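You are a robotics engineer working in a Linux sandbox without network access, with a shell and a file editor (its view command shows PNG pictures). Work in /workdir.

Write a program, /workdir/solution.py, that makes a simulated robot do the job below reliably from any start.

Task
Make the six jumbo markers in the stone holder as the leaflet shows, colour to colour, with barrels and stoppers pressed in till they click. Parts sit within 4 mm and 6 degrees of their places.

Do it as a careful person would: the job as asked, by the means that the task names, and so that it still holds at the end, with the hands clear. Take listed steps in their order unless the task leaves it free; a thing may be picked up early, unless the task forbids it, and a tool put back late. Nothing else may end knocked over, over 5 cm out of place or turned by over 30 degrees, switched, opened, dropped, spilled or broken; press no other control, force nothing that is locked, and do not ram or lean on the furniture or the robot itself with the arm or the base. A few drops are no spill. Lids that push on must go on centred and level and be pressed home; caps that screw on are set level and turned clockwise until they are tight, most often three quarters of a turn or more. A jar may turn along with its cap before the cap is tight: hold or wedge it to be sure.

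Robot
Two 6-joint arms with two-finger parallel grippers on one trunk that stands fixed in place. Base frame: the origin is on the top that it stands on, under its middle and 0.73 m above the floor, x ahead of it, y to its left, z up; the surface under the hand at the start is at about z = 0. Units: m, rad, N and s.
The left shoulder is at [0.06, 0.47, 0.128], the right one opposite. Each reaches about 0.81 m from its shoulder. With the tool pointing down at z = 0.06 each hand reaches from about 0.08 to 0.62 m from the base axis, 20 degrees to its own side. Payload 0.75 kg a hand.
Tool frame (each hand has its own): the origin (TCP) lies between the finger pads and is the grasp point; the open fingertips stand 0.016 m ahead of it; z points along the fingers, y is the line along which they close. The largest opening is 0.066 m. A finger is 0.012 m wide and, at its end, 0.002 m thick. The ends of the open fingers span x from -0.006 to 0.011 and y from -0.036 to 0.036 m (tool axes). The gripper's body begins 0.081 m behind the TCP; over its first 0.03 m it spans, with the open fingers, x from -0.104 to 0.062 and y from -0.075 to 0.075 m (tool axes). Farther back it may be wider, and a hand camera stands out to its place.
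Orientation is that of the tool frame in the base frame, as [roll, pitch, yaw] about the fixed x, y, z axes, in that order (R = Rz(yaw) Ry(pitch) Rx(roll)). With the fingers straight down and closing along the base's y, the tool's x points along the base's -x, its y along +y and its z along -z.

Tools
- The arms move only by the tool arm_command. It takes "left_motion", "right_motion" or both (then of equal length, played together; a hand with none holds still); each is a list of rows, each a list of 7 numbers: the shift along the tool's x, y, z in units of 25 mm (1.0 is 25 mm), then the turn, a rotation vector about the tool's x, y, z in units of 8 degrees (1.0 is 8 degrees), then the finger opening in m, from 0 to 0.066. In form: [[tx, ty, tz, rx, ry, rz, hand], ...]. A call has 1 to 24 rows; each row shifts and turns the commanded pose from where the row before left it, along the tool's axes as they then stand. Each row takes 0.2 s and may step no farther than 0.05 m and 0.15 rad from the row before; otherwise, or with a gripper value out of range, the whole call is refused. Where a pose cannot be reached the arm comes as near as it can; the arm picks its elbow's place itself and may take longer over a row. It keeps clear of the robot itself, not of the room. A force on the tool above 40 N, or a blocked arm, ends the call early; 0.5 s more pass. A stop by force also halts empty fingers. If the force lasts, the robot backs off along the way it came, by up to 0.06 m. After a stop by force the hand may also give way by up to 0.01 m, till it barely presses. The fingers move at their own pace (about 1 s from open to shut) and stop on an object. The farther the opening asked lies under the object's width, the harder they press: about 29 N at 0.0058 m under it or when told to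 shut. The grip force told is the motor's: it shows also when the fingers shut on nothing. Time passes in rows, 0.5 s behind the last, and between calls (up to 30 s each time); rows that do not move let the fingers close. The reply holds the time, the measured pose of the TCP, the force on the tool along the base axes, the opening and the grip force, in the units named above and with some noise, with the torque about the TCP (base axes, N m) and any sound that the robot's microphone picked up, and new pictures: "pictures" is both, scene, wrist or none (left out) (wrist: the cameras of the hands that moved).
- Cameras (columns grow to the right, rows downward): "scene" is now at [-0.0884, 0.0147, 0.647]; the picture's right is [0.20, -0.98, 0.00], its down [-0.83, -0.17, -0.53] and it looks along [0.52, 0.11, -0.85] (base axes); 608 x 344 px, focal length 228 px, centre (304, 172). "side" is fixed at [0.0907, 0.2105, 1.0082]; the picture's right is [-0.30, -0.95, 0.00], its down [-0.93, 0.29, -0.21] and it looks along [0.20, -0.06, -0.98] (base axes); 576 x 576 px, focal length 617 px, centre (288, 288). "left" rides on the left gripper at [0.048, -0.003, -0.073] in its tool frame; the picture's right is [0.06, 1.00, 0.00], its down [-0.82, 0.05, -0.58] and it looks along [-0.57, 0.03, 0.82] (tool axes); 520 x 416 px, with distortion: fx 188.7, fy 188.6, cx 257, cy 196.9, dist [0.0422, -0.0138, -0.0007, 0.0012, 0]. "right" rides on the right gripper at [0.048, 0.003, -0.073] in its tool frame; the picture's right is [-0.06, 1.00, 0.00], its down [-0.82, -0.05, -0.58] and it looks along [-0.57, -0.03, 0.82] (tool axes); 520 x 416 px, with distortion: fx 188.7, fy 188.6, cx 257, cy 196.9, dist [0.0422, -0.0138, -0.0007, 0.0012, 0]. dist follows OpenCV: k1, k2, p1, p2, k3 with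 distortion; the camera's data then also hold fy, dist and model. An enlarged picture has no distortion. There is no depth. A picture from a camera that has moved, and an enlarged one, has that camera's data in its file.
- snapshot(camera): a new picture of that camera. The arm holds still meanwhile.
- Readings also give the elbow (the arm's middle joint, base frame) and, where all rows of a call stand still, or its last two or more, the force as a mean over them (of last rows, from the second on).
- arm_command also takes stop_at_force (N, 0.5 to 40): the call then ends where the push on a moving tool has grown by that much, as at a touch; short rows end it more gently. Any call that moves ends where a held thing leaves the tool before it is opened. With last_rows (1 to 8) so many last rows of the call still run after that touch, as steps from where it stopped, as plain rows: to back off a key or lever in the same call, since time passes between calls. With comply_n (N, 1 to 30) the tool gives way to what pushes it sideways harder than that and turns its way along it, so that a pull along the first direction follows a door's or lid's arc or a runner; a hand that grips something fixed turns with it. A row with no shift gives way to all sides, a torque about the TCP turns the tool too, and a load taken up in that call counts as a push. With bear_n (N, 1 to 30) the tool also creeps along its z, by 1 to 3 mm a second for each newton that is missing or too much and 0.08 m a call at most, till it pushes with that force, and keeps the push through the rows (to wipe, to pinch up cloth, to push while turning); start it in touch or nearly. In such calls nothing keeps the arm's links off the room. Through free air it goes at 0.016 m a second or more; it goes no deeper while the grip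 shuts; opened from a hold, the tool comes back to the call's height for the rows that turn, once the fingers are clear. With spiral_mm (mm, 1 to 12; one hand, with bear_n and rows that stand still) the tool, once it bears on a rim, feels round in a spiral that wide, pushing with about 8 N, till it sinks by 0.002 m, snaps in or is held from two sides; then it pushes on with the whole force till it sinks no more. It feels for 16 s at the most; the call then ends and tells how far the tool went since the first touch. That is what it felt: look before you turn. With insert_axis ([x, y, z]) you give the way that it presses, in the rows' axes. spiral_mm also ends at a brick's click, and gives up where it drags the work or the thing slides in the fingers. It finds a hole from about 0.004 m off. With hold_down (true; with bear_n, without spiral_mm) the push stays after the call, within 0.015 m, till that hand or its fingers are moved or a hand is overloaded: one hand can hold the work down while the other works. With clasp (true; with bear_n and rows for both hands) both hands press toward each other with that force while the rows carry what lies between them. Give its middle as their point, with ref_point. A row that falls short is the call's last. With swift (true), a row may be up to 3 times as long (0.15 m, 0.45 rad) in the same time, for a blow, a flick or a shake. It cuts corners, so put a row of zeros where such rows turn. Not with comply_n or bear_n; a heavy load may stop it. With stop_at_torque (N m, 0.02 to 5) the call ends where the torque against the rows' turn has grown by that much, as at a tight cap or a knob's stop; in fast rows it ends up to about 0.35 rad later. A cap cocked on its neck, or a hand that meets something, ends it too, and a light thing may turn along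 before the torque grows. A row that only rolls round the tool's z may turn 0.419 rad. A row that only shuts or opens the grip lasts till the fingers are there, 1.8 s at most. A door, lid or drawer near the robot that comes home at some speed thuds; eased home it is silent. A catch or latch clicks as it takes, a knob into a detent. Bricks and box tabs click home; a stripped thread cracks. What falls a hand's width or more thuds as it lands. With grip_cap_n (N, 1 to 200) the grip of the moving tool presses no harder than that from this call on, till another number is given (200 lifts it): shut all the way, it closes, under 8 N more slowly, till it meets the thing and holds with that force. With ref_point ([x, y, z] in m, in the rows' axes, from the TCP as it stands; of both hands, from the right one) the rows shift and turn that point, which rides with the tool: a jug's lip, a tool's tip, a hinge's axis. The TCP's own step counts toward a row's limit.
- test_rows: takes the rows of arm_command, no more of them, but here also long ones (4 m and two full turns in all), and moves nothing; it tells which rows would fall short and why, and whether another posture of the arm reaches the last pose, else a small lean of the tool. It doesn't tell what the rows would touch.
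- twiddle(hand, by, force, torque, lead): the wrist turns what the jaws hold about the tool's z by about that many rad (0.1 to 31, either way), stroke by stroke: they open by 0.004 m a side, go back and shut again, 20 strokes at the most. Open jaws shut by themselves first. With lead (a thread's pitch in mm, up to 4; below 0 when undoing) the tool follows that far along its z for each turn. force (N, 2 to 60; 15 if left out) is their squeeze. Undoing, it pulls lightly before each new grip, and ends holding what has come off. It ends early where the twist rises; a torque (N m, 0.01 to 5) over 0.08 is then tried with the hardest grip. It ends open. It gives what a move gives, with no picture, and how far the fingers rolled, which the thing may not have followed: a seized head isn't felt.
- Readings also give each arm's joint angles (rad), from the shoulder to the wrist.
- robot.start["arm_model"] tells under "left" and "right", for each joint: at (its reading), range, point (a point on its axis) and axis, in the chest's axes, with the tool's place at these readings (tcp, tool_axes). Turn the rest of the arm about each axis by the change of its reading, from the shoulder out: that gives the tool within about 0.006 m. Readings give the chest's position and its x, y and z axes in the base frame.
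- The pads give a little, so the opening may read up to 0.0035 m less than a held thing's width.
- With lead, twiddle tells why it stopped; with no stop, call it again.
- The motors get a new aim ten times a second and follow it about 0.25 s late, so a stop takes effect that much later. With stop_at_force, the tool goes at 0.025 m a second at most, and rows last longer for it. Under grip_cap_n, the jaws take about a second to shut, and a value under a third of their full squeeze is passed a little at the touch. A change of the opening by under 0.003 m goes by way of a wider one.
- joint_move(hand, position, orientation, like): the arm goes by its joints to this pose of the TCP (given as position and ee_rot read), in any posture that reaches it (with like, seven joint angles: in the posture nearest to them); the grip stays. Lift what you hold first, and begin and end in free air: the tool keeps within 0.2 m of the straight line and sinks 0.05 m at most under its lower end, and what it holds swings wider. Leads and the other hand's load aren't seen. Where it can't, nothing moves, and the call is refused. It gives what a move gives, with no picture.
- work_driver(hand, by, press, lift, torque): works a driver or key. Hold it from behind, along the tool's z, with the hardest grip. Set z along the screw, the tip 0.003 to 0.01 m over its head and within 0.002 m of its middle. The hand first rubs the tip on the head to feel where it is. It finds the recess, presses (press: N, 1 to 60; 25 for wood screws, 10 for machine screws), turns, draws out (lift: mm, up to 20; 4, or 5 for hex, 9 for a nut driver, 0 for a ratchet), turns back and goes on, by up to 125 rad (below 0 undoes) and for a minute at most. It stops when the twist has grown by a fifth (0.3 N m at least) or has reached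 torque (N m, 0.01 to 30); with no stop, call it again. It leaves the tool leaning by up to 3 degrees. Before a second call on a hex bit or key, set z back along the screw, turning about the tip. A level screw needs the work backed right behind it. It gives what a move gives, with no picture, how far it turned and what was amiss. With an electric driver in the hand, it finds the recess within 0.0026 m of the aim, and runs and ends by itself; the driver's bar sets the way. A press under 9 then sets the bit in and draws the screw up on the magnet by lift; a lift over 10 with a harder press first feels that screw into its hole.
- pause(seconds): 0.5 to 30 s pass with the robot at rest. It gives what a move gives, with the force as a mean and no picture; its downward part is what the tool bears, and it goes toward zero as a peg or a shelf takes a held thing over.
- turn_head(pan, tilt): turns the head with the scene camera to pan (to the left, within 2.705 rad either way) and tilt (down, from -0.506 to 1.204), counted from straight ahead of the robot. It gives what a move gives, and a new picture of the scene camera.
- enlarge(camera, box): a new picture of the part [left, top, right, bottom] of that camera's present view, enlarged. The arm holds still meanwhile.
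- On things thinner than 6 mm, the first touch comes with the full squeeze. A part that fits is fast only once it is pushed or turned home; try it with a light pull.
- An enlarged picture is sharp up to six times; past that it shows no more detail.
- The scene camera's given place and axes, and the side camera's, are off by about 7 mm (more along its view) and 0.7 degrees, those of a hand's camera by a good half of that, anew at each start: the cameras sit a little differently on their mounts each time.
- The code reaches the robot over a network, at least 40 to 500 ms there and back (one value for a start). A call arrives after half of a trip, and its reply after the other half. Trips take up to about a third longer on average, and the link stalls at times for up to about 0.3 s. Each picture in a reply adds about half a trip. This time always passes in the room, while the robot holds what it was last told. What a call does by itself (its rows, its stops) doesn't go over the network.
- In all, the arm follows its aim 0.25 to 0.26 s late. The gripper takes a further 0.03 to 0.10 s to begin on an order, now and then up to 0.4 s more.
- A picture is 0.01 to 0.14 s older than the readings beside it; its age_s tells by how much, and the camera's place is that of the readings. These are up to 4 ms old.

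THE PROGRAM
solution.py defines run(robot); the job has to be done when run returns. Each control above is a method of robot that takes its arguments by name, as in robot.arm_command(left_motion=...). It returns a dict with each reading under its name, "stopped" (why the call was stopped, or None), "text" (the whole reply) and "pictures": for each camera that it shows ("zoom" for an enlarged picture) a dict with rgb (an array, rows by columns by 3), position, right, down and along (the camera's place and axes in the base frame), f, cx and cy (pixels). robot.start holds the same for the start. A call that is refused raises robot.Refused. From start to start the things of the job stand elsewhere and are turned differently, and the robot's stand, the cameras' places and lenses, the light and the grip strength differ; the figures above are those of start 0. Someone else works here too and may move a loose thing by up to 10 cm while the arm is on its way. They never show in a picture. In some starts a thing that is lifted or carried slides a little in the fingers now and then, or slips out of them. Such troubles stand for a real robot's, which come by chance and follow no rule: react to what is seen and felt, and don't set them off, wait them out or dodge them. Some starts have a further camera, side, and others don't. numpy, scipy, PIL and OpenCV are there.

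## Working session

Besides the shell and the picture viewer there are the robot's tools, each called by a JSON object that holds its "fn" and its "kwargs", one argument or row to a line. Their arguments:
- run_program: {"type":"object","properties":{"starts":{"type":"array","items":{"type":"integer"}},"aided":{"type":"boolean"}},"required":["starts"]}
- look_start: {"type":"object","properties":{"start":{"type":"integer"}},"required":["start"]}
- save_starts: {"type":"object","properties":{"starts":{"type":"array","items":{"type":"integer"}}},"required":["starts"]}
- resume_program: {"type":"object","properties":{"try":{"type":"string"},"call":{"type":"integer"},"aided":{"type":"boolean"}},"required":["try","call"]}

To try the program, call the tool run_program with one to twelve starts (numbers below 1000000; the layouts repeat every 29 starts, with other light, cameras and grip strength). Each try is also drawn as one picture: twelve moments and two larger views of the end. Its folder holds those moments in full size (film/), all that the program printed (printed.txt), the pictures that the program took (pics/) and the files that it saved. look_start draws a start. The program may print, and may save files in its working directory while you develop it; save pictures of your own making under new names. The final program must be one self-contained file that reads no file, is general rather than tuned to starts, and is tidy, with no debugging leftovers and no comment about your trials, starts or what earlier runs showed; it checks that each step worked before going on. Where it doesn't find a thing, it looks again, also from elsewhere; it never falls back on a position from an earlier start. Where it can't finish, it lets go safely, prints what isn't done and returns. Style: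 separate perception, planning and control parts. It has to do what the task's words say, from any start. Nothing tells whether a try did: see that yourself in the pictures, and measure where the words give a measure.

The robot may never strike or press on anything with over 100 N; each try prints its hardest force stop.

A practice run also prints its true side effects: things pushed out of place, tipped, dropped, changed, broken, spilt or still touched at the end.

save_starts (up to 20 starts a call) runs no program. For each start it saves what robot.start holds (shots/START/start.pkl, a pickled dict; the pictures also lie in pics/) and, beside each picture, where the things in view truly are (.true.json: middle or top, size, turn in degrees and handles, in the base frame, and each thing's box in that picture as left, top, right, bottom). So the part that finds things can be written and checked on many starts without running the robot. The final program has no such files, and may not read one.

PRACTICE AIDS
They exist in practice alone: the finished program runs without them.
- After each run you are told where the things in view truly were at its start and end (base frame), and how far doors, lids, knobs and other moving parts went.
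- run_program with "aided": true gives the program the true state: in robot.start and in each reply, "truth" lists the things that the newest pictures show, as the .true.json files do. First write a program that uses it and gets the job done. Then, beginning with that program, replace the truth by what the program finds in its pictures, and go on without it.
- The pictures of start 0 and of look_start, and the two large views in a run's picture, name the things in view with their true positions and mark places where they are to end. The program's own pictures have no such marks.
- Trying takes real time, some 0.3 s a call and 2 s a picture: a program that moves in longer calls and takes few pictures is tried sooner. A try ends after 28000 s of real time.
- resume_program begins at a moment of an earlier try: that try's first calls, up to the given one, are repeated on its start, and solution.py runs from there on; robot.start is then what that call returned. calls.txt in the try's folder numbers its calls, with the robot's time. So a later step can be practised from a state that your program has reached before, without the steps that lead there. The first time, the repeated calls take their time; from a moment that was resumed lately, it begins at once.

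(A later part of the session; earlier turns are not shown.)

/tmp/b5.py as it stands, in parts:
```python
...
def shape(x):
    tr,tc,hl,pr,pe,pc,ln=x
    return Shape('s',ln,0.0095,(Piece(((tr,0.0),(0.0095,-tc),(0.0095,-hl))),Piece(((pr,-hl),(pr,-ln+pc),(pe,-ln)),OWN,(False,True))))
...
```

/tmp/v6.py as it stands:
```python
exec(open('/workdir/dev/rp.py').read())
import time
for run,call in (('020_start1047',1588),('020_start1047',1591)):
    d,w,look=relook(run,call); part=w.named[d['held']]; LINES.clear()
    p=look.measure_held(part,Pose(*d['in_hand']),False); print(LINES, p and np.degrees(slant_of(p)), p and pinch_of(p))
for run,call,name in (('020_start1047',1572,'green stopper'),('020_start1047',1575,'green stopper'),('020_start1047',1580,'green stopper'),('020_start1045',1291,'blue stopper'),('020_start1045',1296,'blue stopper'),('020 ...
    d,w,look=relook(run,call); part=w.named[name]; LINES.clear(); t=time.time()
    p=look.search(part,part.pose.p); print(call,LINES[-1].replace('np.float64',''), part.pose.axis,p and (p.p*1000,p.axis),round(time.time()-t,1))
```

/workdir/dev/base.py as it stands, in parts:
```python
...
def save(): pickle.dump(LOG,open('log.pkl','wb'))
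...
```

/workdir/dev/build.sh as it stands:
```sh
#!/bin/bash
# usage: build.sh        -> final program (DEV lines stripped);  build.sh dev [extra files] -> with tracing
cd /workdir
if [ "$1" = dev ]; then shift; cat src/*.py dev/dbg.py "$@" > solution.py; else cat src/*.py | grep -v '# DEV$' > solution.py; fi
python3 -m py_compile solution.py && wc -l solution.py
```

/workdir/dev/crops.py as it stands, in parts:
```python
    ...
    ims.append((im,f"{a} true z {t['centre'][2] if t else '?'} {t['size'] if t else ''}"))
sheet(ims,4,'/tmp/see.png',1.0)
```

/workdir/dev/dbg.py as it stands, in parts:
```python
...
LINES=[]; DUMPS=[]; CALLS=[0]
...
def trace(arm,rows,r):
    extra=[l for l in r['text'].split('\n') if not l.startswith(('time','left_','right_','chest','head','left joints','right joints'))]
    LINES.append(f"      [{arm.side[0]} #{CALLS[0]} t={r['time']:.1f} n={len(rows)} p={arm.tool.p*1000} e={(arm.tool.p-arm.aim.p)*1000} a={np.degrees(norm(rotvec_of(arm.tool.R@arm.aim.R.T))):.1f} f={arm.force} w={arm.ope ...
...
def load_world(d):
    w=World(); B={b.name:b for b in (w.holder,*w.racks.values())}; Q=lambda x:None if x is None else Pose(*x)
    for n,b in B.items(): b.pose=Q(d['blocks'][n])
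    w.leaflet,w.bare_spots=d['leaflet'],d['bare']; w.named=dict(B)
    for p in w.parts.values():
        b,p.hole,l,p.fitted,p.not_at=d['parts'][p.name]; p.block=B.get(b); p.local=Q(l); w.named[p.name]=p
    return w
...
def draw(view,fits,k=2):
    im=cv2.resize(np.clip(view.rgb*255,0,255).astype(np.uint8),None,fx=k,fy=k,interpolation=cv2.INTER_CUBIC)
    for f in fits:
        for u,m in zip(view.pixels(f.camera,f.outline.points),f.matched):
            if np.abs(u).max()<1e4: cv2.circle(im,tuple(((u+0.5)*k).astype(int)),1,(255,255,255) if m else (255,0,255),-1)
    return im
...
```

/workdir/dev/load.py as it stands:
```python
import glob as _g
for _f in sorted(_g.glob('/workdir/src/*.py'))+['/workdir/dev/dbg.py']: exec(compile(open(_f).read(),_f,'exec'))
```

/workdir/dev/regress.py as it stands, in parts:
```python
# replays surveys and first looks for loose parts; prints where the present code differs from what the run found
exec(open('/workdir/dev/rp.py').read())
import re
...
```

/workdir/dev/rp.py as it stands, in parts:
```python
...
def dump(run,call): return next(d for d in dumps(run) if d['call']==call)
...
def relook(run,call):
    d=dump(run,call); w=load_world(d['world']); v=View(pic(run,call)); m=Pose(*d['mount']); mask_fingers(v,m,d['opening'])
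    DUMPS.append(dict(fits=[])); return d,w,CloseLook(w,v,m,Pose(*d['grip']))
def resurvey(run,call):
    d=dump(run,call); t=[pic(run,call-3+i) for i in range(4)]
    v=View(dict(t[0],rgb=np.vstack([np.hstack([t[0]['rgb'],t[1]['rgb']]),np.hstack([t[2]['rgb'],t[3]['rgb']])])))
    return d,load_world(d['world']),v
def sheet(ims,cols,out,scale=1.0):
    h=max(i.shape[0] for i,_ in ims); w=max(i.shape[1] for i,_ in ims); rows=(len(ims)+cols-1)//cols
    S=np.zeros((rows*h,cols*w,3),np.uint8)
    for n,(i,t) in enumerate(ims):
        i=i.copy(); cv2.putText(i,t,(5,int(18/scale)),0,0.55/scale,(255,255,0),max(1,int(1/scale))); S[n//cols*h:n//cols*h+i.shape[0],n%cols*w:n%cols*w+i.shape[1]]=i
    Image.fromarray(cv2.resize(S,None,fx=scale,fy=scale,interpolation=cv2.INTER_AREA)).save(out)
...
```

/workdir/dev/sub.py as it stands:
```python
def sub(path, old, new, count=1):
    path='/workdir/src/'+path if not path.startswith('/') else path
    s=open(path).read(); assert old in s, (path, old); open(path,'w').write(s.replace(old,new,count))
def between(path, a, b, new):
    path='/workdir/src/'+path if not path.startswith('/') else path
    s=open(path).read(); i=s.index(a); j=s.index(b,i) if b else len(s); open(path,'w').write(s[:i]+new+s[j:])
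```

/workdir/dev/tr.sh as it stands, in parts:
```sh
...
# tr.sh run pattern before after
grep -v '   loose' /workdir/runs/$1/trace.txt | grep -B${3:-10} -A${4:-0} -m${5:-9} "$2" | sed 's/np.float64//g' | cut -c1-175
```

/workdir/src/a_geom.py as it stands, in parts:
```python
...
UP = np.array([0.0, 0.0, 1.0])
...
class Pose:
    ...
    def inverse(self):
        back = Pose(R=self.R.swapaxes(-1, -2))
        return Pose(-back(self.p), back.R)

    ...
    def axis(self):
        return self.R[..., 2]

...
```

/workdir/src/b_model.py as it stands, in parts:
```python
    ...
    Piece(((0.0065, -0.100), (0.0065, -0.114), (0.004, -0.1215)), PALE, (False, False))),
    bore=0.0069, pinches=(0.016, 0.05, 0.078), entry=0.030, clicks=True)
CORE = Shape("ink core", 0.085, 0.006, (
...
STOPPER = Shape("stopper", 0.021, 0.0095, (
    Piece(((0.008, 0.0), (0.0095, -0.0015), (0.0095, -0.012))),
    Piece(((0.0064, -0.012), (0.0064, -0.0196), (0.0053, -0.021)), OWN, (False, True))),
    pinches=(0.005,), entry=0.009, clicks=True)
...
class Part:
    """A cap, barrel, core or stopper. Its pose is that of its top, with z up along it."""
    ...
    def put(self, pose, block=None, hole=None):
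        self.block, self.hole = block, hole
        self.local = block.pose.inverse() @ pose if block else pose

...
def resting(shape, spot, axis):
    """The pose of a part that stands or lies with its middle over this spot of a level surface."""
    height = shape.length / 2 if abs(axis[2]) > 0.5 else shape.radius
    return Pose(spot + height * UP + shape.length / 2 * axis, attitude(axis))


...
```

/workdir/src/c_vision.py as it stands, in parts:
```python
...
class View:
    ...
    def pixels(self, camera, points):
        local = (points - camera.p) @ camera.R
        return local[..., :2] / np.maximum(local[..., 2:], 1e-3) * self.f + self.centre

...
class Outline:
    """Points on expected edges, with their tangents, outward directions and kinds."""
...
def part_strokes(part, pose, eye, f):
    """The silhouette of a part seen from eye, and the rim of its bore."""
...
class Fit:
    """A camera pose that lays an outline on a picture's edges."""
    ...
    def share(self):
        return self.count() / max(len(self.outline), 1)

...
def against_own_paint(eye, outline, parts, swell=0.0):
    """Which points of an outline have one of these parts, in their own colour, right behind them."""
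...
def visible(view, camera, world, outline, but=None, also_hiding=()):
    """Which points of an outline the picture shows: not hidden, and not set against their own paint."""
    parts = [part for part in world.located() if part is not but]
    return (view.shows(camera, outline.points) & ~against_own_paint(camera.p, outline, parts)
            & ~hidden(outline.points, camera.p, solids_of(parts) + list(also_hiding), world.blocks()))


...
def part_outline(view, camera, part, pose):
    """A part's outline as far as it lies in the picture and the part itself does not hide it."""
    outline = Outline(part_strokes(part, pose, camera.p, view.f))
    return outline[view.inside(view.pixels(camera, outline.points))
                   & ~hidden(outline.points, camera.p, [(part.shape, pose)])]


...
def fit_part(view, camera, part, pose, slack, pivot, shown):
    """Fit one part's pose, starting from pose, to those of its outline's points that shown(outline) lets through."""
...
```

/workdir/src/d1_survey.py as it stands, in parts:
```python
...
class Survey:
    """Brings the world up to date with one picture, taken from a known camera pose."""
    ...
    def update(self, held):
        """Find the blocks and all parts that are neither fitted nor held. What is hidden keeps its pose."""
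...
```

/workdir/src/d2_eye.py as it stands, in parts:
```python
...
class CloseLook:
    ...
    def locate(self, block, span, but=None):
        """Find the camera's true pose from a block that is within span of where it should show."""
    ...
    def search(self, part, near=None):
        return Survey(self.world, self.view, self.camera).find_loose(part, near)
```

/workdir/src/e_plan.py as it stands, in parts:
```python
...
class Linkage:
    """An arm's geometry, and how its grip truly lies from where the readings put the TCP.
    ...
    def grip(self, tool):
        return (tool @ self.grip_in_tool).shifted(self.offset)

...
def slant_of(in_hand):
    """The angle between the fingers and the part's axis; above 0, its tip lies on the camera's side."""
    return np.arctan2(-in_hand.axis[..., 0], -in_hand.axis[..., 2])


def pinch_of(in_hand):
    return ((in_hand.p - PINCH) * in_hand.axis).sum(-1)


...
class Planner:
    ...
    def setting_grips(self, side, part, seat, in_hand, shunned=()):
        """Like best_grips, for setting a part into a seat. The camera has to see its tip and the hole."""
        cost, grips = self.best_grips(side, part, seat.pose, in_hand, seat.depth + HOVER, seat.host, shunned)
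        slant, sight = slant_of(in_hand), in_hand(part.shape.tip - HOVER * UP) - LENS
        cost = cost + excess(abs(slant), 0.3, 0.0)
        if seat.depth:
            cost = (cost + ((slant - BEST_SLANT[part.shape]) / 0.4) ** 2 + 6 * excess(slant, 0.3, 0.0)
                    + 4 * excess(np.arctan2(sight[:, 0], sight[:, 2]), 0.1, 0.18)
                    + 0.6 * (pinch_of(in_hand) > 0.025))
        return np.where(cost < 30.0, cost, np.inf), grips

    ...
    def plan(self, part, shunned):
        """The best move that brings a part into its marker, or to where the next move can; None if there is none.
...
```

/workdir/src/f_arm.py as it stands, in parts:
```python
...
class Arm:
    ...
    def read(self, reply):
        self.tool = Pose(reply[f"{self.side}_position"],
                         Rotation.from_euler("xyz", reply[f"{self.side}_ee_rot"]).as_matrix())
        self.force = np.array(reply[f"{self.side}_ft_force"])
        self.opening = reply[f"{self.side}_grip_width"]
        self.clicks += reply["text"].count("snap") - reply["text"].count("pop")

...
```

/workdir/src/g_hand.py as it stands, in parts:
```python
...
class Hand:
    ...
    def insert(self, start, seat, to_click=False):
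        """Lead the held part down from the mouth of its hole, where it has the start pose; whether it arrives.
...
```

```bash
cd /workdir; export OMP_NUM_THREADS=1 OPENBLAS_NUM_THREADS=1; cat > /tmp/v8.py <<'EOF'
exec(open('/workdir/dev/rp.py').read())
run='018_start1034'
for call in (829,834):
    d,w,v=resurvey(run,call); LINES.clear(); Survey(w,v,v.stated).update([]); print('\n'.join(l for l in LINES if 'purple stopper' in l and ('found' in l or float(l.split()[-3])>0.5)).replace('np.float64',''))
run,call,name='020_start1045',1296,'blue stopper'
d,w,look=relook(run,call); part=w.named[name]; s=Survey(w,look.view,look.camera)
pose=resting(STOPPER,np.array([.1738,.0998,0]),-UP)
fitted,fit=fit_part(look.view,look.camera,part,pose,(0.005,0.005,0.005,0.01,0.01,0.2),pose(part.shape.tip/2),lambda o:visible(look.view,look.camera,w,o,part))
im=draw(look.view,[fit],5); c=(look.view.pixels(fit.camera,fit.outline.points).mean(0)*5).astype(int)
Image.fromarray(im[c[1]-200:c[1]+200,c[0]-200:c[0]+200]).save('/tmp/see.png'); print(fitted.p)
EOF
python3 /tmp/v8.py; grep -E "^(TAKE|SEEK|NOWAY|SURVEY|TROUBLE)|found purple" runs/018_start1034/trace.txt | tail -12 | cut -c1-120
```

```text
   loose purple stopper [ 399.   -203.28   -0.44] [-0. -0. -1.] 15 0.68 0.69 -1.3195844415896922
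   loose purple stopper [ 391.33 -194.45    9.06] [-0.71  0.71  0.  ] 15 0.6 0.74 0.3045339105075262
   loose purple stopper [ 411.15 -211.93    8.14] [ 0.87 -0.5   0.  ] 15 0.88 0.53 -5.883652272414993
   loose purple stopper [366.19 186.77  38.94] [0.71 0.71 0.  ] 12 0.67 0.56 2.6589415445522206
   loose purple stopper [367.56 184.23  38.5 ] [0.87 0.5  0.  ] 10 0.56 0.53 2.3274051585461044
   loose purple stopper [351.33 176.16  38.5 ] [-0.97 -0.26  0.  ] 11 0.69 0.44 1.9889701969567144
   loose purple stopper [369.18 182.39  38.5 ] [0.97 0.26 0.  ] 9 0.75 0.38 0.44277746506662247
   loose purple stopper [356.75 182.45  50.06] [0.71 0.71 0.  ] 15 0.52 0.85 3.979388242996526
   loose purple stopper [343.17 173.09  50.93] [-0.97 -0.26  0.  ] 18 0.62 0.85 3.030353273325112
  found purple stopper 0.64 [0.64, 0.61, 0.61, 0.51, 0.49, 0.46, 0.4, 0.28]
   loose purple stopper [ 399.   -203.28   -0.44] [-0. -0. -1.] 15 0.68 0.69 -1.2811617524538834
   loose purple stopper [ 391.33 -194.45    9.06] [-0.71  0.71  0.  ] 15 0.6 0.74 0.2892785129207619
   loose purple stopper [ 411.15 -211.93    8.14] [ 0.87 -0.5   0.  ] 16 0.94 0.53 -5.926893049139944
   loose purple stopper [366.45 185.33  38.94] [0.71 0.71 0.  ] 12 0.67 0.56 2.723291310367762
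   loose purple stopper [367.7  184.26  38.06] [0.87 0.5  0.  ] 12 0.71 0.5 2.138551479038284
   loose purple stopper [351.47 176.36  38.93] [-0.97 -0.26  0.  ] 12 0.75 0.44 2.237497434528432
   loose purple stopper [368.54 181.53  38.06] [0.97 0.26 0.  ] 13 0.68 0.56 -0.3051666789265911
   loose purple stopper [357.58 182.64  50.94] [0.71 0.71 0.  ] 15 0.52 0.85 4.108100281934777
   loose purple stopper [342.86 173.02  50.93] [-0.97 -0.26  0.  ] 17 0.59 0.81 2.5705668271101545
  found purple stopper 0.66 [0.66, 0.46, 0.44, 0.43, 0.43, 0.4, 0.38, 0.31]
[0.17 0.1  0.01]
TROUBLE there is no way to take the purple stopper where it seems to be 
SURVEY #834
  found purple stopper 0.68 [0.68, 0.44, 0.44, 0.43, 0.4, 0.28, 0.0, 0.0]
TROUBLE there is no way to take the purple stopper where it seems to be 
SURVEY #839
  found purple stopper 0.44 [0.44, 0.2, 0.08, 0.06, 0.0, 0.0, 0.0, 0.0]
SEEK purple stopper [ 0.4  -0.2   0.01]
  found purple stopper 1.06 [1.06, 0.73, 0.68, 0.68, 0.6, 0.32, 0.29, 0.0]
TAKE purple stopper right 4.7 [ 0.4  -0.2   0.02] [ 0.   -0.01  1.  ]
  found purple stopper 0.84 [0.84, 0.64, 0.61, 0.55, 0.35, 0.33, 0.31, 0.29]
TAKE purple stopper left 0.2 [0.25 0.01 0.02] [0. 0. 1.]
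  found purple stopper 1.08 [1.08, 0.67, 0.53, 0.52, 0.15]
```

View /tmp/see.png

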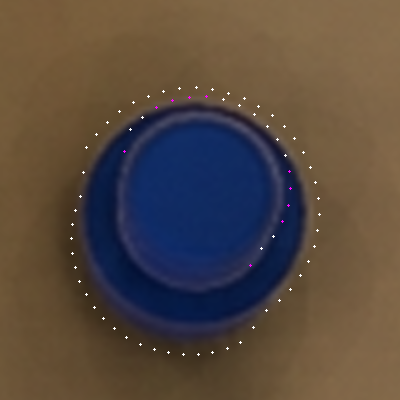

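```bash
cd /workdir; export OMP_NUM_THREADS=1 OPENBLAS_NUM_THREADS=1; cat > /tmp/ed4.py <<'EOF'
import sys; sys.path.insert(0,'dev')
from sub import sub, between
sub('b_model.py','(0.016, 0.05, 0.078)','(0.016, 0.055, 0.08)')
sub('e_plan.py','0.6 * (pinch_of(in_hand) > 0.025))','0.6 * np.searchsorted((0.025, 0.06), pinch_of(in_hand)))')
sub('c_vision.py','''    outline = Outline(part_strokes(part, pose, camera.p, view.f))
    return outline[view.inside''','''    outline = Outline(part_strokes(part, pose, camera.p, view.f))
    if part.shape is STOPPER and (camera.p - pose.p) @ pose.axis < -STOPPER.length:  # its plug shows before its head
        outline = outline[~against_own_paint(camera.p, outline, [Part(STOPPER, part.colour, local=pose)])]
    return outline[view.inside''')
EOF
python3 /tmp/ed4.py; python3 /tmp/v6.py | head -10; cat > /tmp/v9.py <<'EOF'
exec(open('/workdir/dev/rp.py').read())
import time
for run,call,name in (('020_start1044',141,'yellow barrel'),('020_start1044',186,'yellow barrel'),('020_start1047',313,'blue barrel'),('020_start1047',1070,'blue barrel')):
    d=dump(run,call); w=load_world(d['world']); part=w.named[name]
    L={'left':Linkage(np.array([.06,.47,.128])),'right':Linkage(np.array([.06,-.47,.128]))}
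    P=Planner(w,L)
    for step in range(3):
        t=time.time(); m=P.plan(part,{'left':[],'right':[]})
        if not m: print('none'); break
        ih=m.grip.inverse()@part.pose
        print(call,m.side,round(m.cost,1),'slant',np.degrees(slant_of(ih)).round(),'pinch',pinch_of(ih).round(3),'final' if m.seat.host else (m.seat.pose.p,m.seat.pose.axis),round(time.time()-t,1))
        if m.seat.host: break
        part.put(m.seat.pose)
EOF
python3 /tmp/v9.py
```

```text
['    held kept green stopper 23 0.44 [0.37 0.17 5.4 ] 15.84 [ 6.1   0.07 25.6 ]', '    held moved green stopper 40 0.85 [ 4.02  0.14 19.14] -162.35 [-2.35  0.2  -0.87]'] -162.34752008539058 0.008020409225277159
['    held kept green stopper 28 0.55 [-0.02  0.23  7.34] 12.78 [ 4.63  0.16 27.82]', '    held moved green stopper 41 0.95 [ 3.91  0.14 17.7 ] -168.09 [-0.43  0.18 -2.85]'] -168.09161290206245 0.006380367768927235
1572   found green stopper 0.98 [0.98, 0.67, 0.63, 0.6, 0.55, 0.53] [-0. -0.  1.] (array([ 79.43, 288.06,  21.  ]), array([-0.  ,  0.01,  1.  ])) 0.7
1575   found green stopper 0.65 [0.65, 0.57, 0.55, 0.55, 0.5, 0.49] [ 0. -0.  1.] (array([ 79.33, 279.83,   1.03]), array([-0.01, -0.  , -1.  ])) 0.7
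1580   found green stopper 0.71 [0.71, 0.61, 0.56, 0.51, 0.5, 0.33] [0. 0. 1.] (array([ 79.04, 280.44,   2.18]), array([-0.01, -0.  , -1.  ])) 0.7
1291   found blue stopper 0.76 [0.76, 0.63, 0.63, 0.58, 0.56, 0.5] [ 0. -0.  1.] (array([176.48, 100.83,   1.13]), array([ 0., -0., -1.])) 0.6
1296   found blue stopper 0.92 [0.92, 0.75, 0.47, 0.46, 0.4, 0.4] [ 0. -0. -1.] (array([172.36,  96.72,  13.77]), array([-0.02, -0.03, -1.  ])) 0.7
1063   found yellow stopper 0.59 [0.59, 0.57, 0.57, 0.52, 0.48, 0.4] [ 0.   -0.01  1.  ] None 0.8
1069   found yellow stopper 0.73 [0.73, 0.68, 0.68, 0.58, 0.46, 0.39] [0.   0.01 1.  ] (array([337.01, 152.35,  -0.07]), array([ 0.01,  0.01, -1.  ])) 0.8
958   found yellow stopper 0.79 [0.79, 0.62, 0.47, 0.36, 0.32, -0.0] [0. 0. 1.] (array([357.8 ,   5.14,   8.57]), array([-0.97, -0.22,  0.01])) 0.8
141 left 7.6 slant 90.0 pinch 0.055 (array([0.13, 0.07, 0.01]), array([-0., -1.,  0.])) 6.5
141 left 4.3 slant 49.0 pinch 0.08 final 1.0
186 left 7.9 slant 90.0 pinch 0.055 (array([0.13, 0.07, 0.01]), array([-0., -1.,  0.])) 7.1
186 left 4.3 slant 49.0 pinch 0.08 final 0.9
313 left 11.6 slant -70.0 pinch 0.08 (array([0.5 , 0.29, 0.01]), array([-0.71, -0.71,  0.  ])) 7.1
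313 left 7.1 slant 49.0 pinch 0.08 final 3.1
1070 left 14.8 slant 90.0 pinch 0.055 (array([0.46, 0.45, 0.01]), array([1., 0., 0.])) 7.4
1070 left 7.9 slant 49.0 pinch 0.08 (array([0.32, 0.31, 0.14]), array([0., 0., 1.])) 7.1
1070 left 0.5 slant 18.0 pinch 0.016 final 1.5
```

```bash
cd /workdir; export OMP_NUM_THREADS=1 OPENBLAS_NUM_THREADS=1; cat > /tmp/v8.py <<'EOF'
exec(open('/workdir/dev/rp.py').read())
_fp=fit_part; got=[]
def fit_part(view,camera,part,pose,*a):
    r=_fp(view,camera,part,pose,*a)
    if pose.axis[2]<-0.9: got.append((pose,r))
    return r
ims=[]
for run,call,name in (('020_start1045',1296,'blue stopper'),('020_start1046',1063,'yellow stopper'),('020_start1047',1572,'green stopper')):
    d,w,look=relook(run,call); part=w.named[name]; got.clear(); look.search(part,part.pose.p)
    pose,(fitted,fit)=got[0]; o=part_outline(look.view,look.camera,part,pose)
    for f in (Fit(look.camera,o,np.ones(len(o),bool)),fit):
        im=draw(look.view,[f],4); c=(look.view.pixels(fit.camera,fit.outline.points).mean(0)*4).astype(int)
        ims.append((im[c[1]-180:c[1]+180,c[0]-180:c[0]+180],f'{call} {fitted.p[2]*1000:.1f} {fit.share():.2f}'))
sheet(ims[::2]+ims[1::2],3,'/tmp/see.png')
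EOF
python3 /tmp/v8.py
```

```text
(no output)
```

View /tmp/see.png

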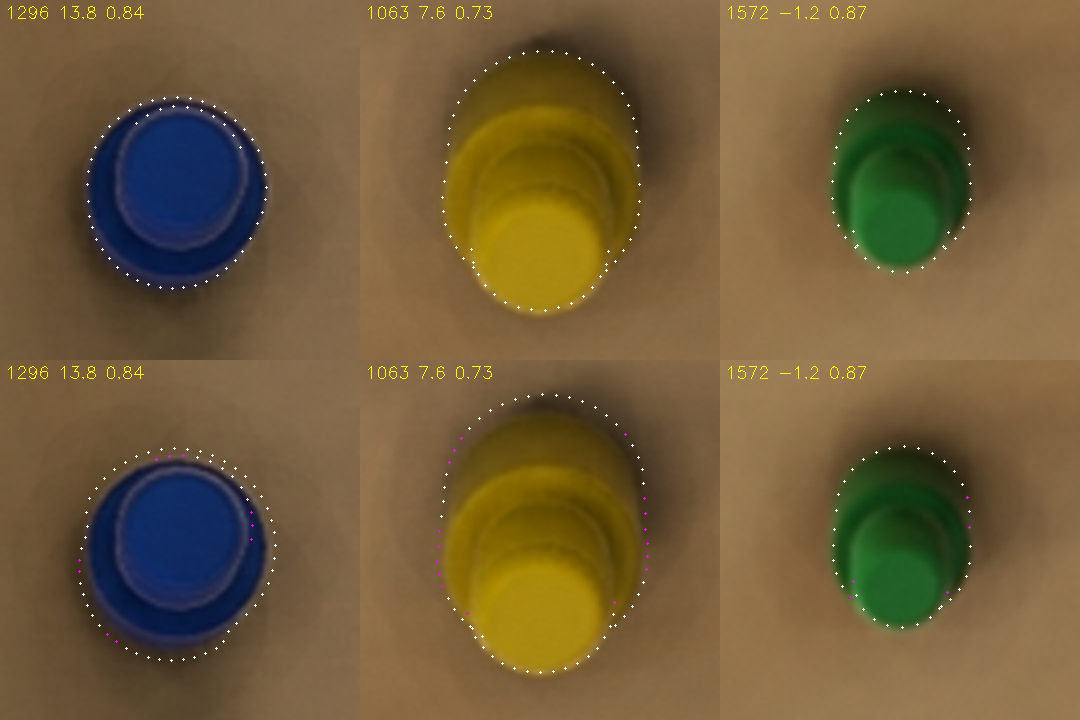

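```bash
cd /workdir; export OMP_NUM_THREADS=1 OPENBLAS_NUM_THREADS=1; cat > /tmp/ed5.py <<'EOF'
import sys; sys.path.insert(0,'dev')
from sub import sub, between
between('c_vision.py','    if part.shape is STOPPER and (camera.p - pose.p) @ pose.axis','    return outline[view.inside','')
EOF
python3 /tmp/ed5.py; sed -i 's/print(.dropped at.,self.tool.p\*1000)/pass/' dev/x_drop.py; cat >> dev/x_drop.py <<'EOF'
import builtins
def print(*a):
    if 'looking again' not in str(a[0]): builtins.print(*a)
EOF
dev/build.sh dev dev/x_drop.py
```

```text
2139 solution.py
```

{"fn": "run_program", "kwargs": {
  "starts": [1044,1045,1046,1047]
}}

```text
start 1044: the program ran to its end; ended at 2185 s after 971 calls; force stops 1, the hardest at 47 N; side effects: none; picture: runs/021_start1044/film.png
truly, at the start (base frame, m): stone marker holder middle [0.286, 0.15, 0.02], turned -90.0 degrees; red ink core middle [0.362, -0.176, 0.047], turned -90.0 degrees; orange ink core middle [0.41, -0.176, 0.047], turned -90.0 degrees; yellow ink core middle [0.362, -0.08, 0.047], turned -90.0 degrees; green ink core middle [0.41, -0.128, 0.047], turned -90.0 degrees; blue ink core middle [0.362, -0.128, 0.047], turned -90.0 degrees; purple ink core middle [0.41, -0.08, 0.047], turned -90.0 degrees; red marker barrel middle [0.353, 0.429, 0.071], turned -70.0 degrees; red end stopper middle [0.277, -0.04, 0.011], turned -147.0 degrees; orange marker barrel middle [0.292, 0.458, 0.071], turned -70.0 degrees; orange end stopper middle [0.178, 0.013, 0.011], turned -59.0 degrees; yellow marker barrel middle [0.369, 0.383, 0.071], turned -70.0 degrees; yellow end stopper middle [0.218, 0.039, 0.011], turned -107.0 degrees; green marker barrel middle [0.324, 0.367, 0.071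], turned -70.0 degrees; green end stopper middle [0.358, 0.07, 0.011], turned -52.0 degrees; blue marker barrel middle [0.337, 0.474, 0.071], turned -70.0 degrees
truly, at the end (base frame, m): stone marker holder middle [0.286, 0.15, 0.02], turned -90.0 degrees; red ink core middle [0.285, 0.254, 0.087], turned -51.0 degrees; orange ink core middle [0.261, -0.094, 0.069], turned -60.0 degrees; yellow ink core middle [0.362, -0.08, 0.047], turned -90.0 degrees; green ink core middle [0.41, -0.128, 0.047], turned -90.0 degrees; blue ink core middle [0.362, -0.128, 0.047], turned -90.0 degrees; purple ink core middle [0.41, -0.08, 0.047], turned -90.0 degrees; red marker barrel middle [0.286, 0.255, 0.075], turned -130.0 degrees; red end stopper middle [0.277, -0.04, 0.011], turned -147.0 degrees; orange marker barrel middle [0.286, 0.213, 0.076], turned -13.0 degrees; orange end stopper middle [0.178, 0.013, 0.011], turned -59.0 degrees; yellow marker barrel middle [0.346, 0.232, 0.028], turned 96.0 degrees; yellow end stopper middle [0.218, 0.039, 0.011], turned -107.0 degrees; green marker barrel middle [0.286, 0.129, 0.075], turned -76.0 degrees; green end stopper middle [0.358, 0.07, 0.011], turned -52.0 degrees; blue marker barrel middle [0.072, 0.168, 0.009], turned -136.0 degrees
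['blue barrel', 'yellow barrel', 'blue ink core', 'orange ink core', 'orange stopper']
Not fitted: yellow barrel, blue barrel, orange ink core, yellow ink core, green ink core, blue ink core, purple ink core, red stopper, orange stopper, yellow stopper, green stopper, blue stopper, purple stopper
dev limit

start 1045: the program ran to its end; ended at 4238 s after 2160 calls; force stops 0; side effects: jumbo purple plug on the floor; picture: runs/021_start1045/film.png
truly, at the start (base frame, m): stone marker holder middle [0.313, 0.058, 0.02], turned -84.0 degrees; red ink core middle [0.347, -0.253, 0.047], turned -90.0 degrees; orange ink core middle [0.395, -0.253, 0.047], turned -90.0 degrees; yellow ink core middle [0.347, -0.157, 0.047], turned -90.0 degrees; green ink core middle [0.395, -0.205, 0.047], turned -90.0 degrees; blue ink core middle [0.347, -0.205, 0.047], turned -90.0 degrees; purple ink core middle [0.395, -0.157, 0.047], turned -90.0 degrees; red marker barrel middle [0.282, 0.298, 0.071], turned -93.0 degrees; red end stopper middle [0.211, -0.174, 0.011], turned 16.0 degrees; orange marker barrel middle [0.237, 0.349, 0.071], turned -93.0 degrees; orange end stopper middle [0.219, 0.095, 0.011], turned -173.0 degrees; yellow marker barrel middle [0.279, 0.25, 0.071], turned -93.0 degrees; yellow end stopper middle [0.402, -0.101, 0.011], turned -89.0 degrees; green marker barrel middle [0.231, 0.253, 0.071], turned -93.0 degrees; green end stopper middle [0.333, -0.299, 0.011], turned -158.0 degrees; blue marker barrel middle [0.285, 0.346, 0.071], turned -93.0 degrees
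truly, at the end (base frame, m): stone marker holder middle [0.313, 0.058, 0.02], turned -84.0 degrees; red ink core middle [0.302, 0.161, 0.087], turned -113.0 degrees; orange ink core middle [0.306, 0.12, 0.087], turned -99.0 degrees; yellow ink core middle [0.346, -0.159, 0.047], turned -91.0 degrees; green ink core middle [0.445, -0.204, 0.022], turned -92.0 degrees; blue ink core middle [0.32, -0.004, 0.087], turned -44.0 degrees; purple ink core middle [0.326, -0.047, 0.087], turned -100.0 degrees; red marker barrel middle [0.301, 0.161, 0.075], turned -132.0 degrees; red end stopper middle [0.301, 0.161, 0.142], turned 84.0 degrees; orange marker barrel middle [0.307, 0.119, 0.075], turned -5.0 degrees; orange end stopper middle [0.307, 0.118, 0.142], turned -114.0 degrees; yellow marker barrel middle [0.091, 0.143, 0.009], turned -135.0 degrees; yellow end stopper middle [0.402, -0.101, 0.011], turned -89.0 degrees; green marker barrel middle [0.316, 0.037, 0.075], turned -145.0 degrees; green end stopper middle [0.333, -0.299, 0.011], turned -158.0 degrees; blue marker barrel middle [0.32, -0.005, 0.075], turned -127.0 degrees
['yellow barrel', 'green barrel', 'orange ink core', 'green ink core', 'blue stopper']
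the green ink core is nowhere in sight
the green ink core is nowhere in sight
the green ink core is nowhere in sight
the green ink core is nowhere in sight
the blue stopper is nowhere in sight
the blue stopper is nowhere in sight
the purple stopper is nowhere in sight
the blue stopper is nowhere in sight
the blue stopper is nowhere in sight
Not fitted: yellow barrel, yellow ink core, green ink core, yellow stopper, green stopper, blue stopper, purple stopper

start 1046: the program ran to its end; ended at 3267 s after 1458 calls; force stops 0; side effects: jumbo yellow core is still touched; jumbo purple barrel is still touched; picture: runs/021_start1046/film.png
truly, at the start (base frame, m): stone marker holder middle [0.206, 0.063, 0.02], turned -77.0 degrees; red ink core middle [0.313, -0.298, 0.047], turned -91.0 degrees; orange ink core middle [0.361, -0.299, 0.047], turned -91.0 degrees; yellow ink core middle [0.314, -0.202, 0.047], turned -91.0 degrees; green ink core middle [0.362, -0.251, 0.047], turned -91.0 degrees; blue ink core middle [0.314, -0.25, 0.047], turned -91.0 degrees; purple ink core middle [0.362, -0.203, 0.047], turned -91.0 degrees; red marker barrel middle [0.249, 0.336, 0.071], turned -119.0 degrees; red end stopper middle [0.385, -0.044, 0.011], turned -111.0 degrees; orange marker barrel middle [0.23, 0.401, 0.071], turned -119.0 degrees; orange end stopper middle [0.331, -0.166, 0.011], turned -106.0 degrees; yellow marker barrel middle [0.225, 0.294, 0.071], turned -119.0 degrees; yellow end stopper middle [0.346, -0.022, 0.011], turned 18.0 degrees; green marker barrel middle [0.183, 0.317, 0.071], turned -119.0 degrees; green end stopper middle [0.478, -0.307, 0.011], turned 165.0 degrees; blue marker barrel middle [0.272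, 0.378, 0.071], turned -119.0 degrees
truly, at the end (base frame, m): stone marker holder middle [0.222, 0.07, 0.02], turned -84.0 degrees; red ink core middle [0.212, 0.173, 0.087], turned -4.0 degrees; orange ink core middle [0.36, -0.3, 0.047], turned -91.0 degrees; yellow ink core middle [0.217, 0.099, 0.19], turned -32.0 degrees; green ink core middle [0.361, -0.252, 0.047], turned -91.0 degrees; blue ink core middle [0.313, -0.251, 0.047], turned -91.0 degrees; purple ink core middle [0.362, -0.204, 0.047], turned -91.0 degrees; red marker barrel middle [0.211, 0.174, 0.075], turned -153.0 degrees; red end stopper middle [0.385, -0.044, 0.011], turned -111.0 degrees; orange marker barrel middle [0.396, 0.313, 0.009], turned -179.0 degrees; orange end stopper middle [0.331, -0.166, 0.011], turned -106.0 degrees; yellow marker barrel middle [0.22, 0.091, 0.075], turned -146.0 degrees; yellow end stopper middle [0.346, -0.022, 0.011], turned 18.0 degrees; green marker barrel middle [0.224, 0.049, 0.075], turned 164.0 degrees; green end stopper middle [0.478, -0.307, 0.011], turned 165.0 degrees; blue marker barrel middle [0.228, 0.008, 0.075], turned 143.0 degrees
['purple barrel', 'red barrel', 'yellow ink core', 'purple ink core', 'yellow stopper']
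the purple barrel is nowhere in sight
the purple barrel is nowhere in sight
the purple barrel is nowhere in sight
the purple barrel is nowhere in sight
Not fitted: orange barrel, purple barrel, orange ink core, yellow ink core, green ink core, blue ink core, purple ink core, red stopper, orange stopper, yellow stopper, green stopper, blue stopper, purple stopper
dev limit

start 1047: the program ran to its end; ended at 2407 s after 1307 calls; force stops 0; side effects: none; picture: runs/021_start1047/film.png
truly, at the start (base frame, m): stone marker holder middle [0.23, 0.14, 0.02], turned 168.0 degrees; red ink core middle [0.27, -0.228, 0.047], turned -85.0 degrees; orange ink core middle [0.318, -0.224, 0.047], turned -85.0 degrees; yellow ink core middle [0.263, -0.132, 0.047], turned -85.0 degrees; green ink core middle [0.314, -0.176, 0.047], turned -85.0 degrees; blue ink core middle [0.266, -0.18, 0.047], turned -85.0 degrees; purple ink core middle [0.31, -0.128, 0.047], turned -85.0 degrees; red marker barrel middle [0.285, 0.355, 0.071], turned -56.0 degrees; red end stopper middle [0.342, -0.088, 0.011], turned -66.0 degrees; orange marker barrel middle [0.219, 0.368, 0.071], turned -56.0 degrees; orange end stopper middle [0.442, -0.192, 0.011], turned -147.0 degrees; yellow marker barrel middle [0.312, 0.315, 0.071], turned -56.0 degrees; yellow end stopper middle [0.368, 0.005, 0.011], turned 110.0 degrees; green marker barrel middle [0.272, 0.288, 0.071], turned -56.0 degrees; green end stopper middle [0.216, -0.03, 0.011], turned 18.0 degrees; blue marker barrel middle [0.259, 0.395, 0.071], turned -56.0 degrees
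truly, at the end (base frame, m): stone marker holder middle [0.23, 0.14, 0.02], turned 168.0 degrees; red ink core middle [0.333, 0.118, 0.087], turned -162.0 degrees; orange ink core middle [0.292, 0.128, 0.087], turned -105.0 degrees; yellow ink core middle [0.261, -0.136, 0.047], turned -87.0 degrees; green ink core middle [0.209, 0.145, 0.087], turned -99.0 degrees; blue ink core middle [0.264, -0.183, 0.047], turned -87.0 degrees; purple ink core middle [0.128, 0.159, 0.087], turned -76.0 degrees; red marker barrel middle [0.333, 0.118, 0.075], turned -44.0 degrees; red end stopper middle [0.334, 0.118, 0.142], turned -29.0 degrees; orange marker barrel middle [0.292, 0.128, 0.075], turned -83.0 degrees; orange end stopper middle [0.292, 0.129, 0.142], turned -29.0 degrees; yellow marker barrel middle [-0.001, 0.264, 0.009], turned -91.0 degrees; yellow end stopper middle [0.368, 0.005, 0.011], turned 110.0 degrees; green marker barrel middle [0.21, 0.144, 0.075], turned -78.0 degrees; green end stopper middle [0.194, 0.157, 0.037], turned 47.0 degrees; blue marker barrel middle [0.535, 0.356, 0.009], turned -45.0 degrees
['yellow barrel', 'blue barrel', 'yellow ink core', 'red ink core', 'green stopper']
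Not fitted: yellow barrel, blue barrel, yellow ink core, blue ink core, yellow stopper, green stopper, blue stopper
```

```bash
cd /workdir; cat > dev/ev.sh <<'EOF'
#!/bin/bash
# ev.sh run first count : events with call numbers
awk '/^ +\[[lr] #/{split($2,a,"#"); c=a[2]} /^  LOOK|^SURVEY/{c=substr($2,2)} /^(TAKE|PUT|DROPPED|TROUBLE|REPLAN|SEEK|NOWAY|  took|  SEATED)/{print c, $0}' /workdir/runs/$1/trace.txt | sed 's/np.float64//g; s/\([0-9]\.[0-9][0-9]\)[0-9]*/\1/g; s/  */ /g' | cut -c1-105 | awk -v f=$2 '$1>=f' | head -${3:-40}
EOF
chmod +x dev/ev.sh; dev/ev.sh 021_start1044 105 62; echo; dev/ev.sh 021_start1045 105 36
```

```text
107 SEATED orange barrel [-64.05 0.97 141.13] [-0.01 0.01 1. ]
107 TAKE yellow barrel left 0.5 [0.37 0.38 0.14] [0. 0. 1.]
123 took yellow barrel [-5.29 -0.09 -3.59] 18.05 [-0.31 -0. -0.95]
127 PUT yellow barrel left 0.4 final
129 DROPPED at [297.5 251.5 307.3]
131 TROUBLE the held thing left the tool 
139 TAKE yellow barrel left 13.2 [0.38 0.23 0.01] [ 0.94 -0.34 -0. ]
142 TROUBLE the yellow barrel is not where it was 
149 SEEK yellow barrel [0.32 0.25 0.01]
155 TAKE yellow barrel left 13.8 [0.38 0.22 0.01] [ 0.99 0.14 -0. ]
158 TROUBLE the yellow barrel is not where it was 
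165 SEEK yellow barrel [0.32 0.22 0.01]
171 TAKE yellow barrel left 10.9 [0.28 0.22 0.01] [-1. -0.04 0. ]
174 TROUBLE the yellow barrel is not where it was 
181 SEEK yellow barrel [0.35 0.22 0.01]
187 TAKE yellow barrel left 12.9 [0.28 0.22 0.01] [-1. -0.03 0.01]
190 TROUBLE the yellow barrel is not where it was 
197 SEEK yellow barrel [0.35 0.22 0.01]
203 TAKE yellow barrel left 14.9 [0.28 0.22 0.01] [-1. -0.03 0.01]
206 TROUBLE the yellow barrel is not where it was 
213 SEEK yellow barrel [0.35 0.22 0.01]
219 TAKE yellow barrel left 16.9 [0.28 0.22 0.01] [-1. -0.04 0.01]
222 TROUBLE the yellow barrel is not where it was 
229 SEEK yellow barrel [0.35 0.22 0.01]
235 TAKE yellow barrel left 18.9 [0.28 0.22 0.01] [-1. -0.03 0.01]
238 TROUBLE the yellow barrel is not where it was 
245 SEEK yellow barrel [0.35 0.22 0.01]
251 TAKE yellow barrel left 20.8 [0.28 0.22 0.01] [-1. -0.06 0.01]
254 REPLAN take
254 TAKE yellow barrel left 13.8 [0.38 0.23 0.04] [ 1. -0.06 -0.02]
257 REPLAN take
257 TAKE yellow barrel left 16.3 [0.28 0.23 0.04] [-1. 0.05 0.02]
260 REPLAN take
260 TAKE yellow barrel left 8.0 [0.37 0.23 0.05] [ 1. -0.06 -0.01]
263 REPLAN take
263 TAKE yellow barrel left 16.3 [0.28 0.23 0.04] [-1. 0.06 0.01]
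266 REPLAN take
266 TAKE yellow barrel left 9.6 [0.36 0.23 0.04] [ 1. -0.06 -0. ]
269 REPLAN take
269 TAKE yellow barrel left 16.1 [0.28 0.23 0.04] [-1. 0.06 0.01]
272 TROUBLE the yellow barrel is not where it was 
279 SEEK yellow barrel [0.35 0.23 0.04]
285 TAKE yellow barrel left 21.8 [0.28 0.22 0.01] [-1. -0.07 0.01]
288 TROUBLE the yellow barrel is not where it was 
295 TAKE green barrel left 0.2 [0.32 0.36 0.14] [0. 0. 1.]
311 took green barrel [-4.8 0.03 -3.59] 18.22 [-0.31 0.01 -0.95]
315 PUT green barrel left 0.0 final
343 SEATED green barrel [ 22.62 0.46 140.64] [0.01 0. 1. ]
343 TAKE blue barrel left 0.7 [0.33 0.47 0.14] [0. 0. 1.]
359 took blue barrel [-5.14 -0.18 -4.32] 17.78 [-0.31 -0. -0.95]
363 PUT blue barrel left 0.7 final
364 DROPPED at [336.5 472.9 196. ]
366 TROUBLE the held thing left the tool 
374 TAKE blue barrel left 4.2 [0.45 0.56 0.01] [0.8 0.6 0. ]
377 TROUBLE the blue barrel is not where it was 
384 TAKE blue barrel left 3.5 [0.43 0.54 0.05] [0.8 0.6 0.02]
387 TROUBLE the blue barrel is not where it was 
394 TAKE blue barrel left 8.1 [0.37 0.5 0.01] [-0.8 -0.6 -0. ]
397 TROUBLE the blue barrel is not where it was 
404 TAKE blue barrel left 7.8 [0.45 0.56 0.01] [0.8 0.6 0. ]
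407 TROUBLE the blue barrel is not where it was 
414 TAKE blue barrel left 7.0 [0.41 0.52 0.05] [0.81 0.59 0.01]

109 SEATED orange barrel [-62.63 1.09 140.78] [0. 0.01 1. ]
109 TAKE yellow barrel left 0.9 [0.29 0.27 0.14] [0. 0. 1.]
124 took yellow barrel [-5.41 0.1 -2.79] 18.31 [-0.31 -0. -0.95]
128 PUT yellow barrel left 0.9 final
131 DROPPED at [294.8 64.7 271.1]
133 TROUBLE the held thing left the tool 
141 TAKE yellow barrel left 8.2 [0.46 0.02 0.01] [ 0.49 -0.87 -0. ]
157 took yellow barrel [-50.83 0.4 28.94] 109.56 [-0.94 0.01 0.33]
157 PUT yellow barrel left 0.7 [0.15 0.11 0.01]
179 TAKE yellow barrel left 4.3 [0.15 0.11 0.01] [ 0.71 -0.71 0. ]
182 REPLAN take
182 TAKE yellow barrel left 4.8 [0.08 0.19 0.01] [-0.7 0.71 0. ]
186 REPLAN take
186 TAKE yellow barrel left 4.5 [0.15 0.11 0.01] [ 0.7 -0.72 -0.01]
190 REPLAN take
190 TAKE yellow barrel left 4.8 [0.08 0.19 0.01] [-0.7 0.71 0. ]
193 REPLAN take
193 TAKE yellow barrel left 4.4 [0.15 0.11 0.01] [ 0.7 -0.71 -0.01]
197 REPLAN take
197 TAKE yellow barrel left 4.8 [0.08 0.19 0.01] [-0.7 0.71 0. ]
201 REPLAN take
201 TAKE yellow barrel left 4.4 [0.15 0.11 0.01] [ 0.7 -0.72 -0. ]
204 REPLAN take
204 TAKE yellow barrel left 4.8 [0.08 0.19 0.01] [-0.7 0.71 0. ]
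208 REPLAN take
208 TAKE yellow barrel left 4.5 [0.15 0.11 0.01] [ 0.7 -0.72 -0.01]
212 REPLAN take
212 TAKE yellow barrel left 4.8 [0.08 0.19 0.01] [-0.7 0.71 0. ]
216 REPLAN take
216 TAKE yellow barrel left 4.5 [0.15 0.11 0.01] [ 0.7 -0.72 -0.01]
219 REPLAN take
219 TAKE yellow barrel left 4.8 [0.08 0.19 0.01] [-0.7 0.71 0. ]
223 REPLAN take
223 TAKE yellow barrel left 4.4 [0.15 0.11 0.01] [ 0.7 -0.72 -0.01]
227 REPLAN take
227 TAKE yellow barrel left 4.8 [0.08 0.19 0.01] [-0.7 0.71 0. ]
```

```bash
cd /workdir; export OMP_NUM_THREADS=1 OPENBLAS_NUM_THREADS=1; cat > dev/seesearch.py <<'EOF'
# seesearch.py cols run:call:part_name ... : what a search finds in these looks
exec(open('/workdir/dev/rp.py').read())
ims=[]
for a in sys.argv[2:]:
    run,call,name=a.split(':'); call=int(call); name=name.replace('_',' ')
    d,w,look=relook(run,call); part=w.named[name]; LINES.clear()
    if d['block']: look.locate(w.named[d['block']],d['span'])
    p=look.search(part,part.pose.p if part.local else None); print(call,LINES[-1].replace('np.float64',''),p and (p.p*1000,p.axis))
    fits=[]
    if p: fits=[fit_part(look.view,look.camera,part,p,(1e-5,1e-5),p.p,lambda o:visible(look.view,look.camera,w,o,part))[1]]
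    ims.append((draw(look.view,fits,0.9),f'{run[-4:]} {call}'))
sheet(ims,int(sys.argv[1]),'/tmp/see.png')
EOF
python3 dev/seesearch.py 3 021_start1045:182:yellow_barrel 021_start1045:186:yellow_barrel 021_start1044:142:yellow_barrel 021_start1044:158:yellow_barrel 021_start1044:174:yellow_barrel 021_start1044:257:yellow_barrel 021_start1044:260:yellow_barrel 021_start1044:377:blue_barrel 021_start1044:387:blue_barrel
```

```text
182   found yellow barrel 1.0 [1.0, 1.0, 1.0, 1.0, 1.0, 1.0, 0.98, 0.98] (array([ 81.25, 187.66,  10.31]), array([-0.7 ,  0.71,  0.  ]))
186   found yellow barrel 1.0 [1.0, 1.0, 1.0, 1.0, 1.0, 1.0, 0.79, 0.79] (array([146.47, 110.01,   7.59]), array([ 0.7 , -0.72, -0.01]))
142   found yellow barrel 0.56 [0.56, 0.56, 0.55, 0.54, 0.49, 0.49, 0.48, 0.48] None
158   found yellow barrel 0.59 [0.59, 0.58, 0.55, 0.52, 0.52, 0.51, 0.49, 0.48] None
174   found yellow barrel 0.59 [0.59, 0.54, 0.51, 0.5, 0.5, 0.49, 0.45, 0.45] None
257   found yellow barrel 0.65 [0.65, 0.63, 0.63, 0.62, 0.61, 0.56, 0.54, 0.53] (array([282.89, 231.71,  41.6 ]), array([-1.  ,  0.05,  0.02]))
260   found yellow barrel 0.9 [0.9, 0.85, 0.85, 0.73, 0.72, 0.71, 0.69, 0.67] (array([370.95, 226.94,  50.11]), array([ 1.  , -0.06, -0.01]))
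377   found blue barrel 0.0 [] None
387   found blue barrel 0.0 [] None
```

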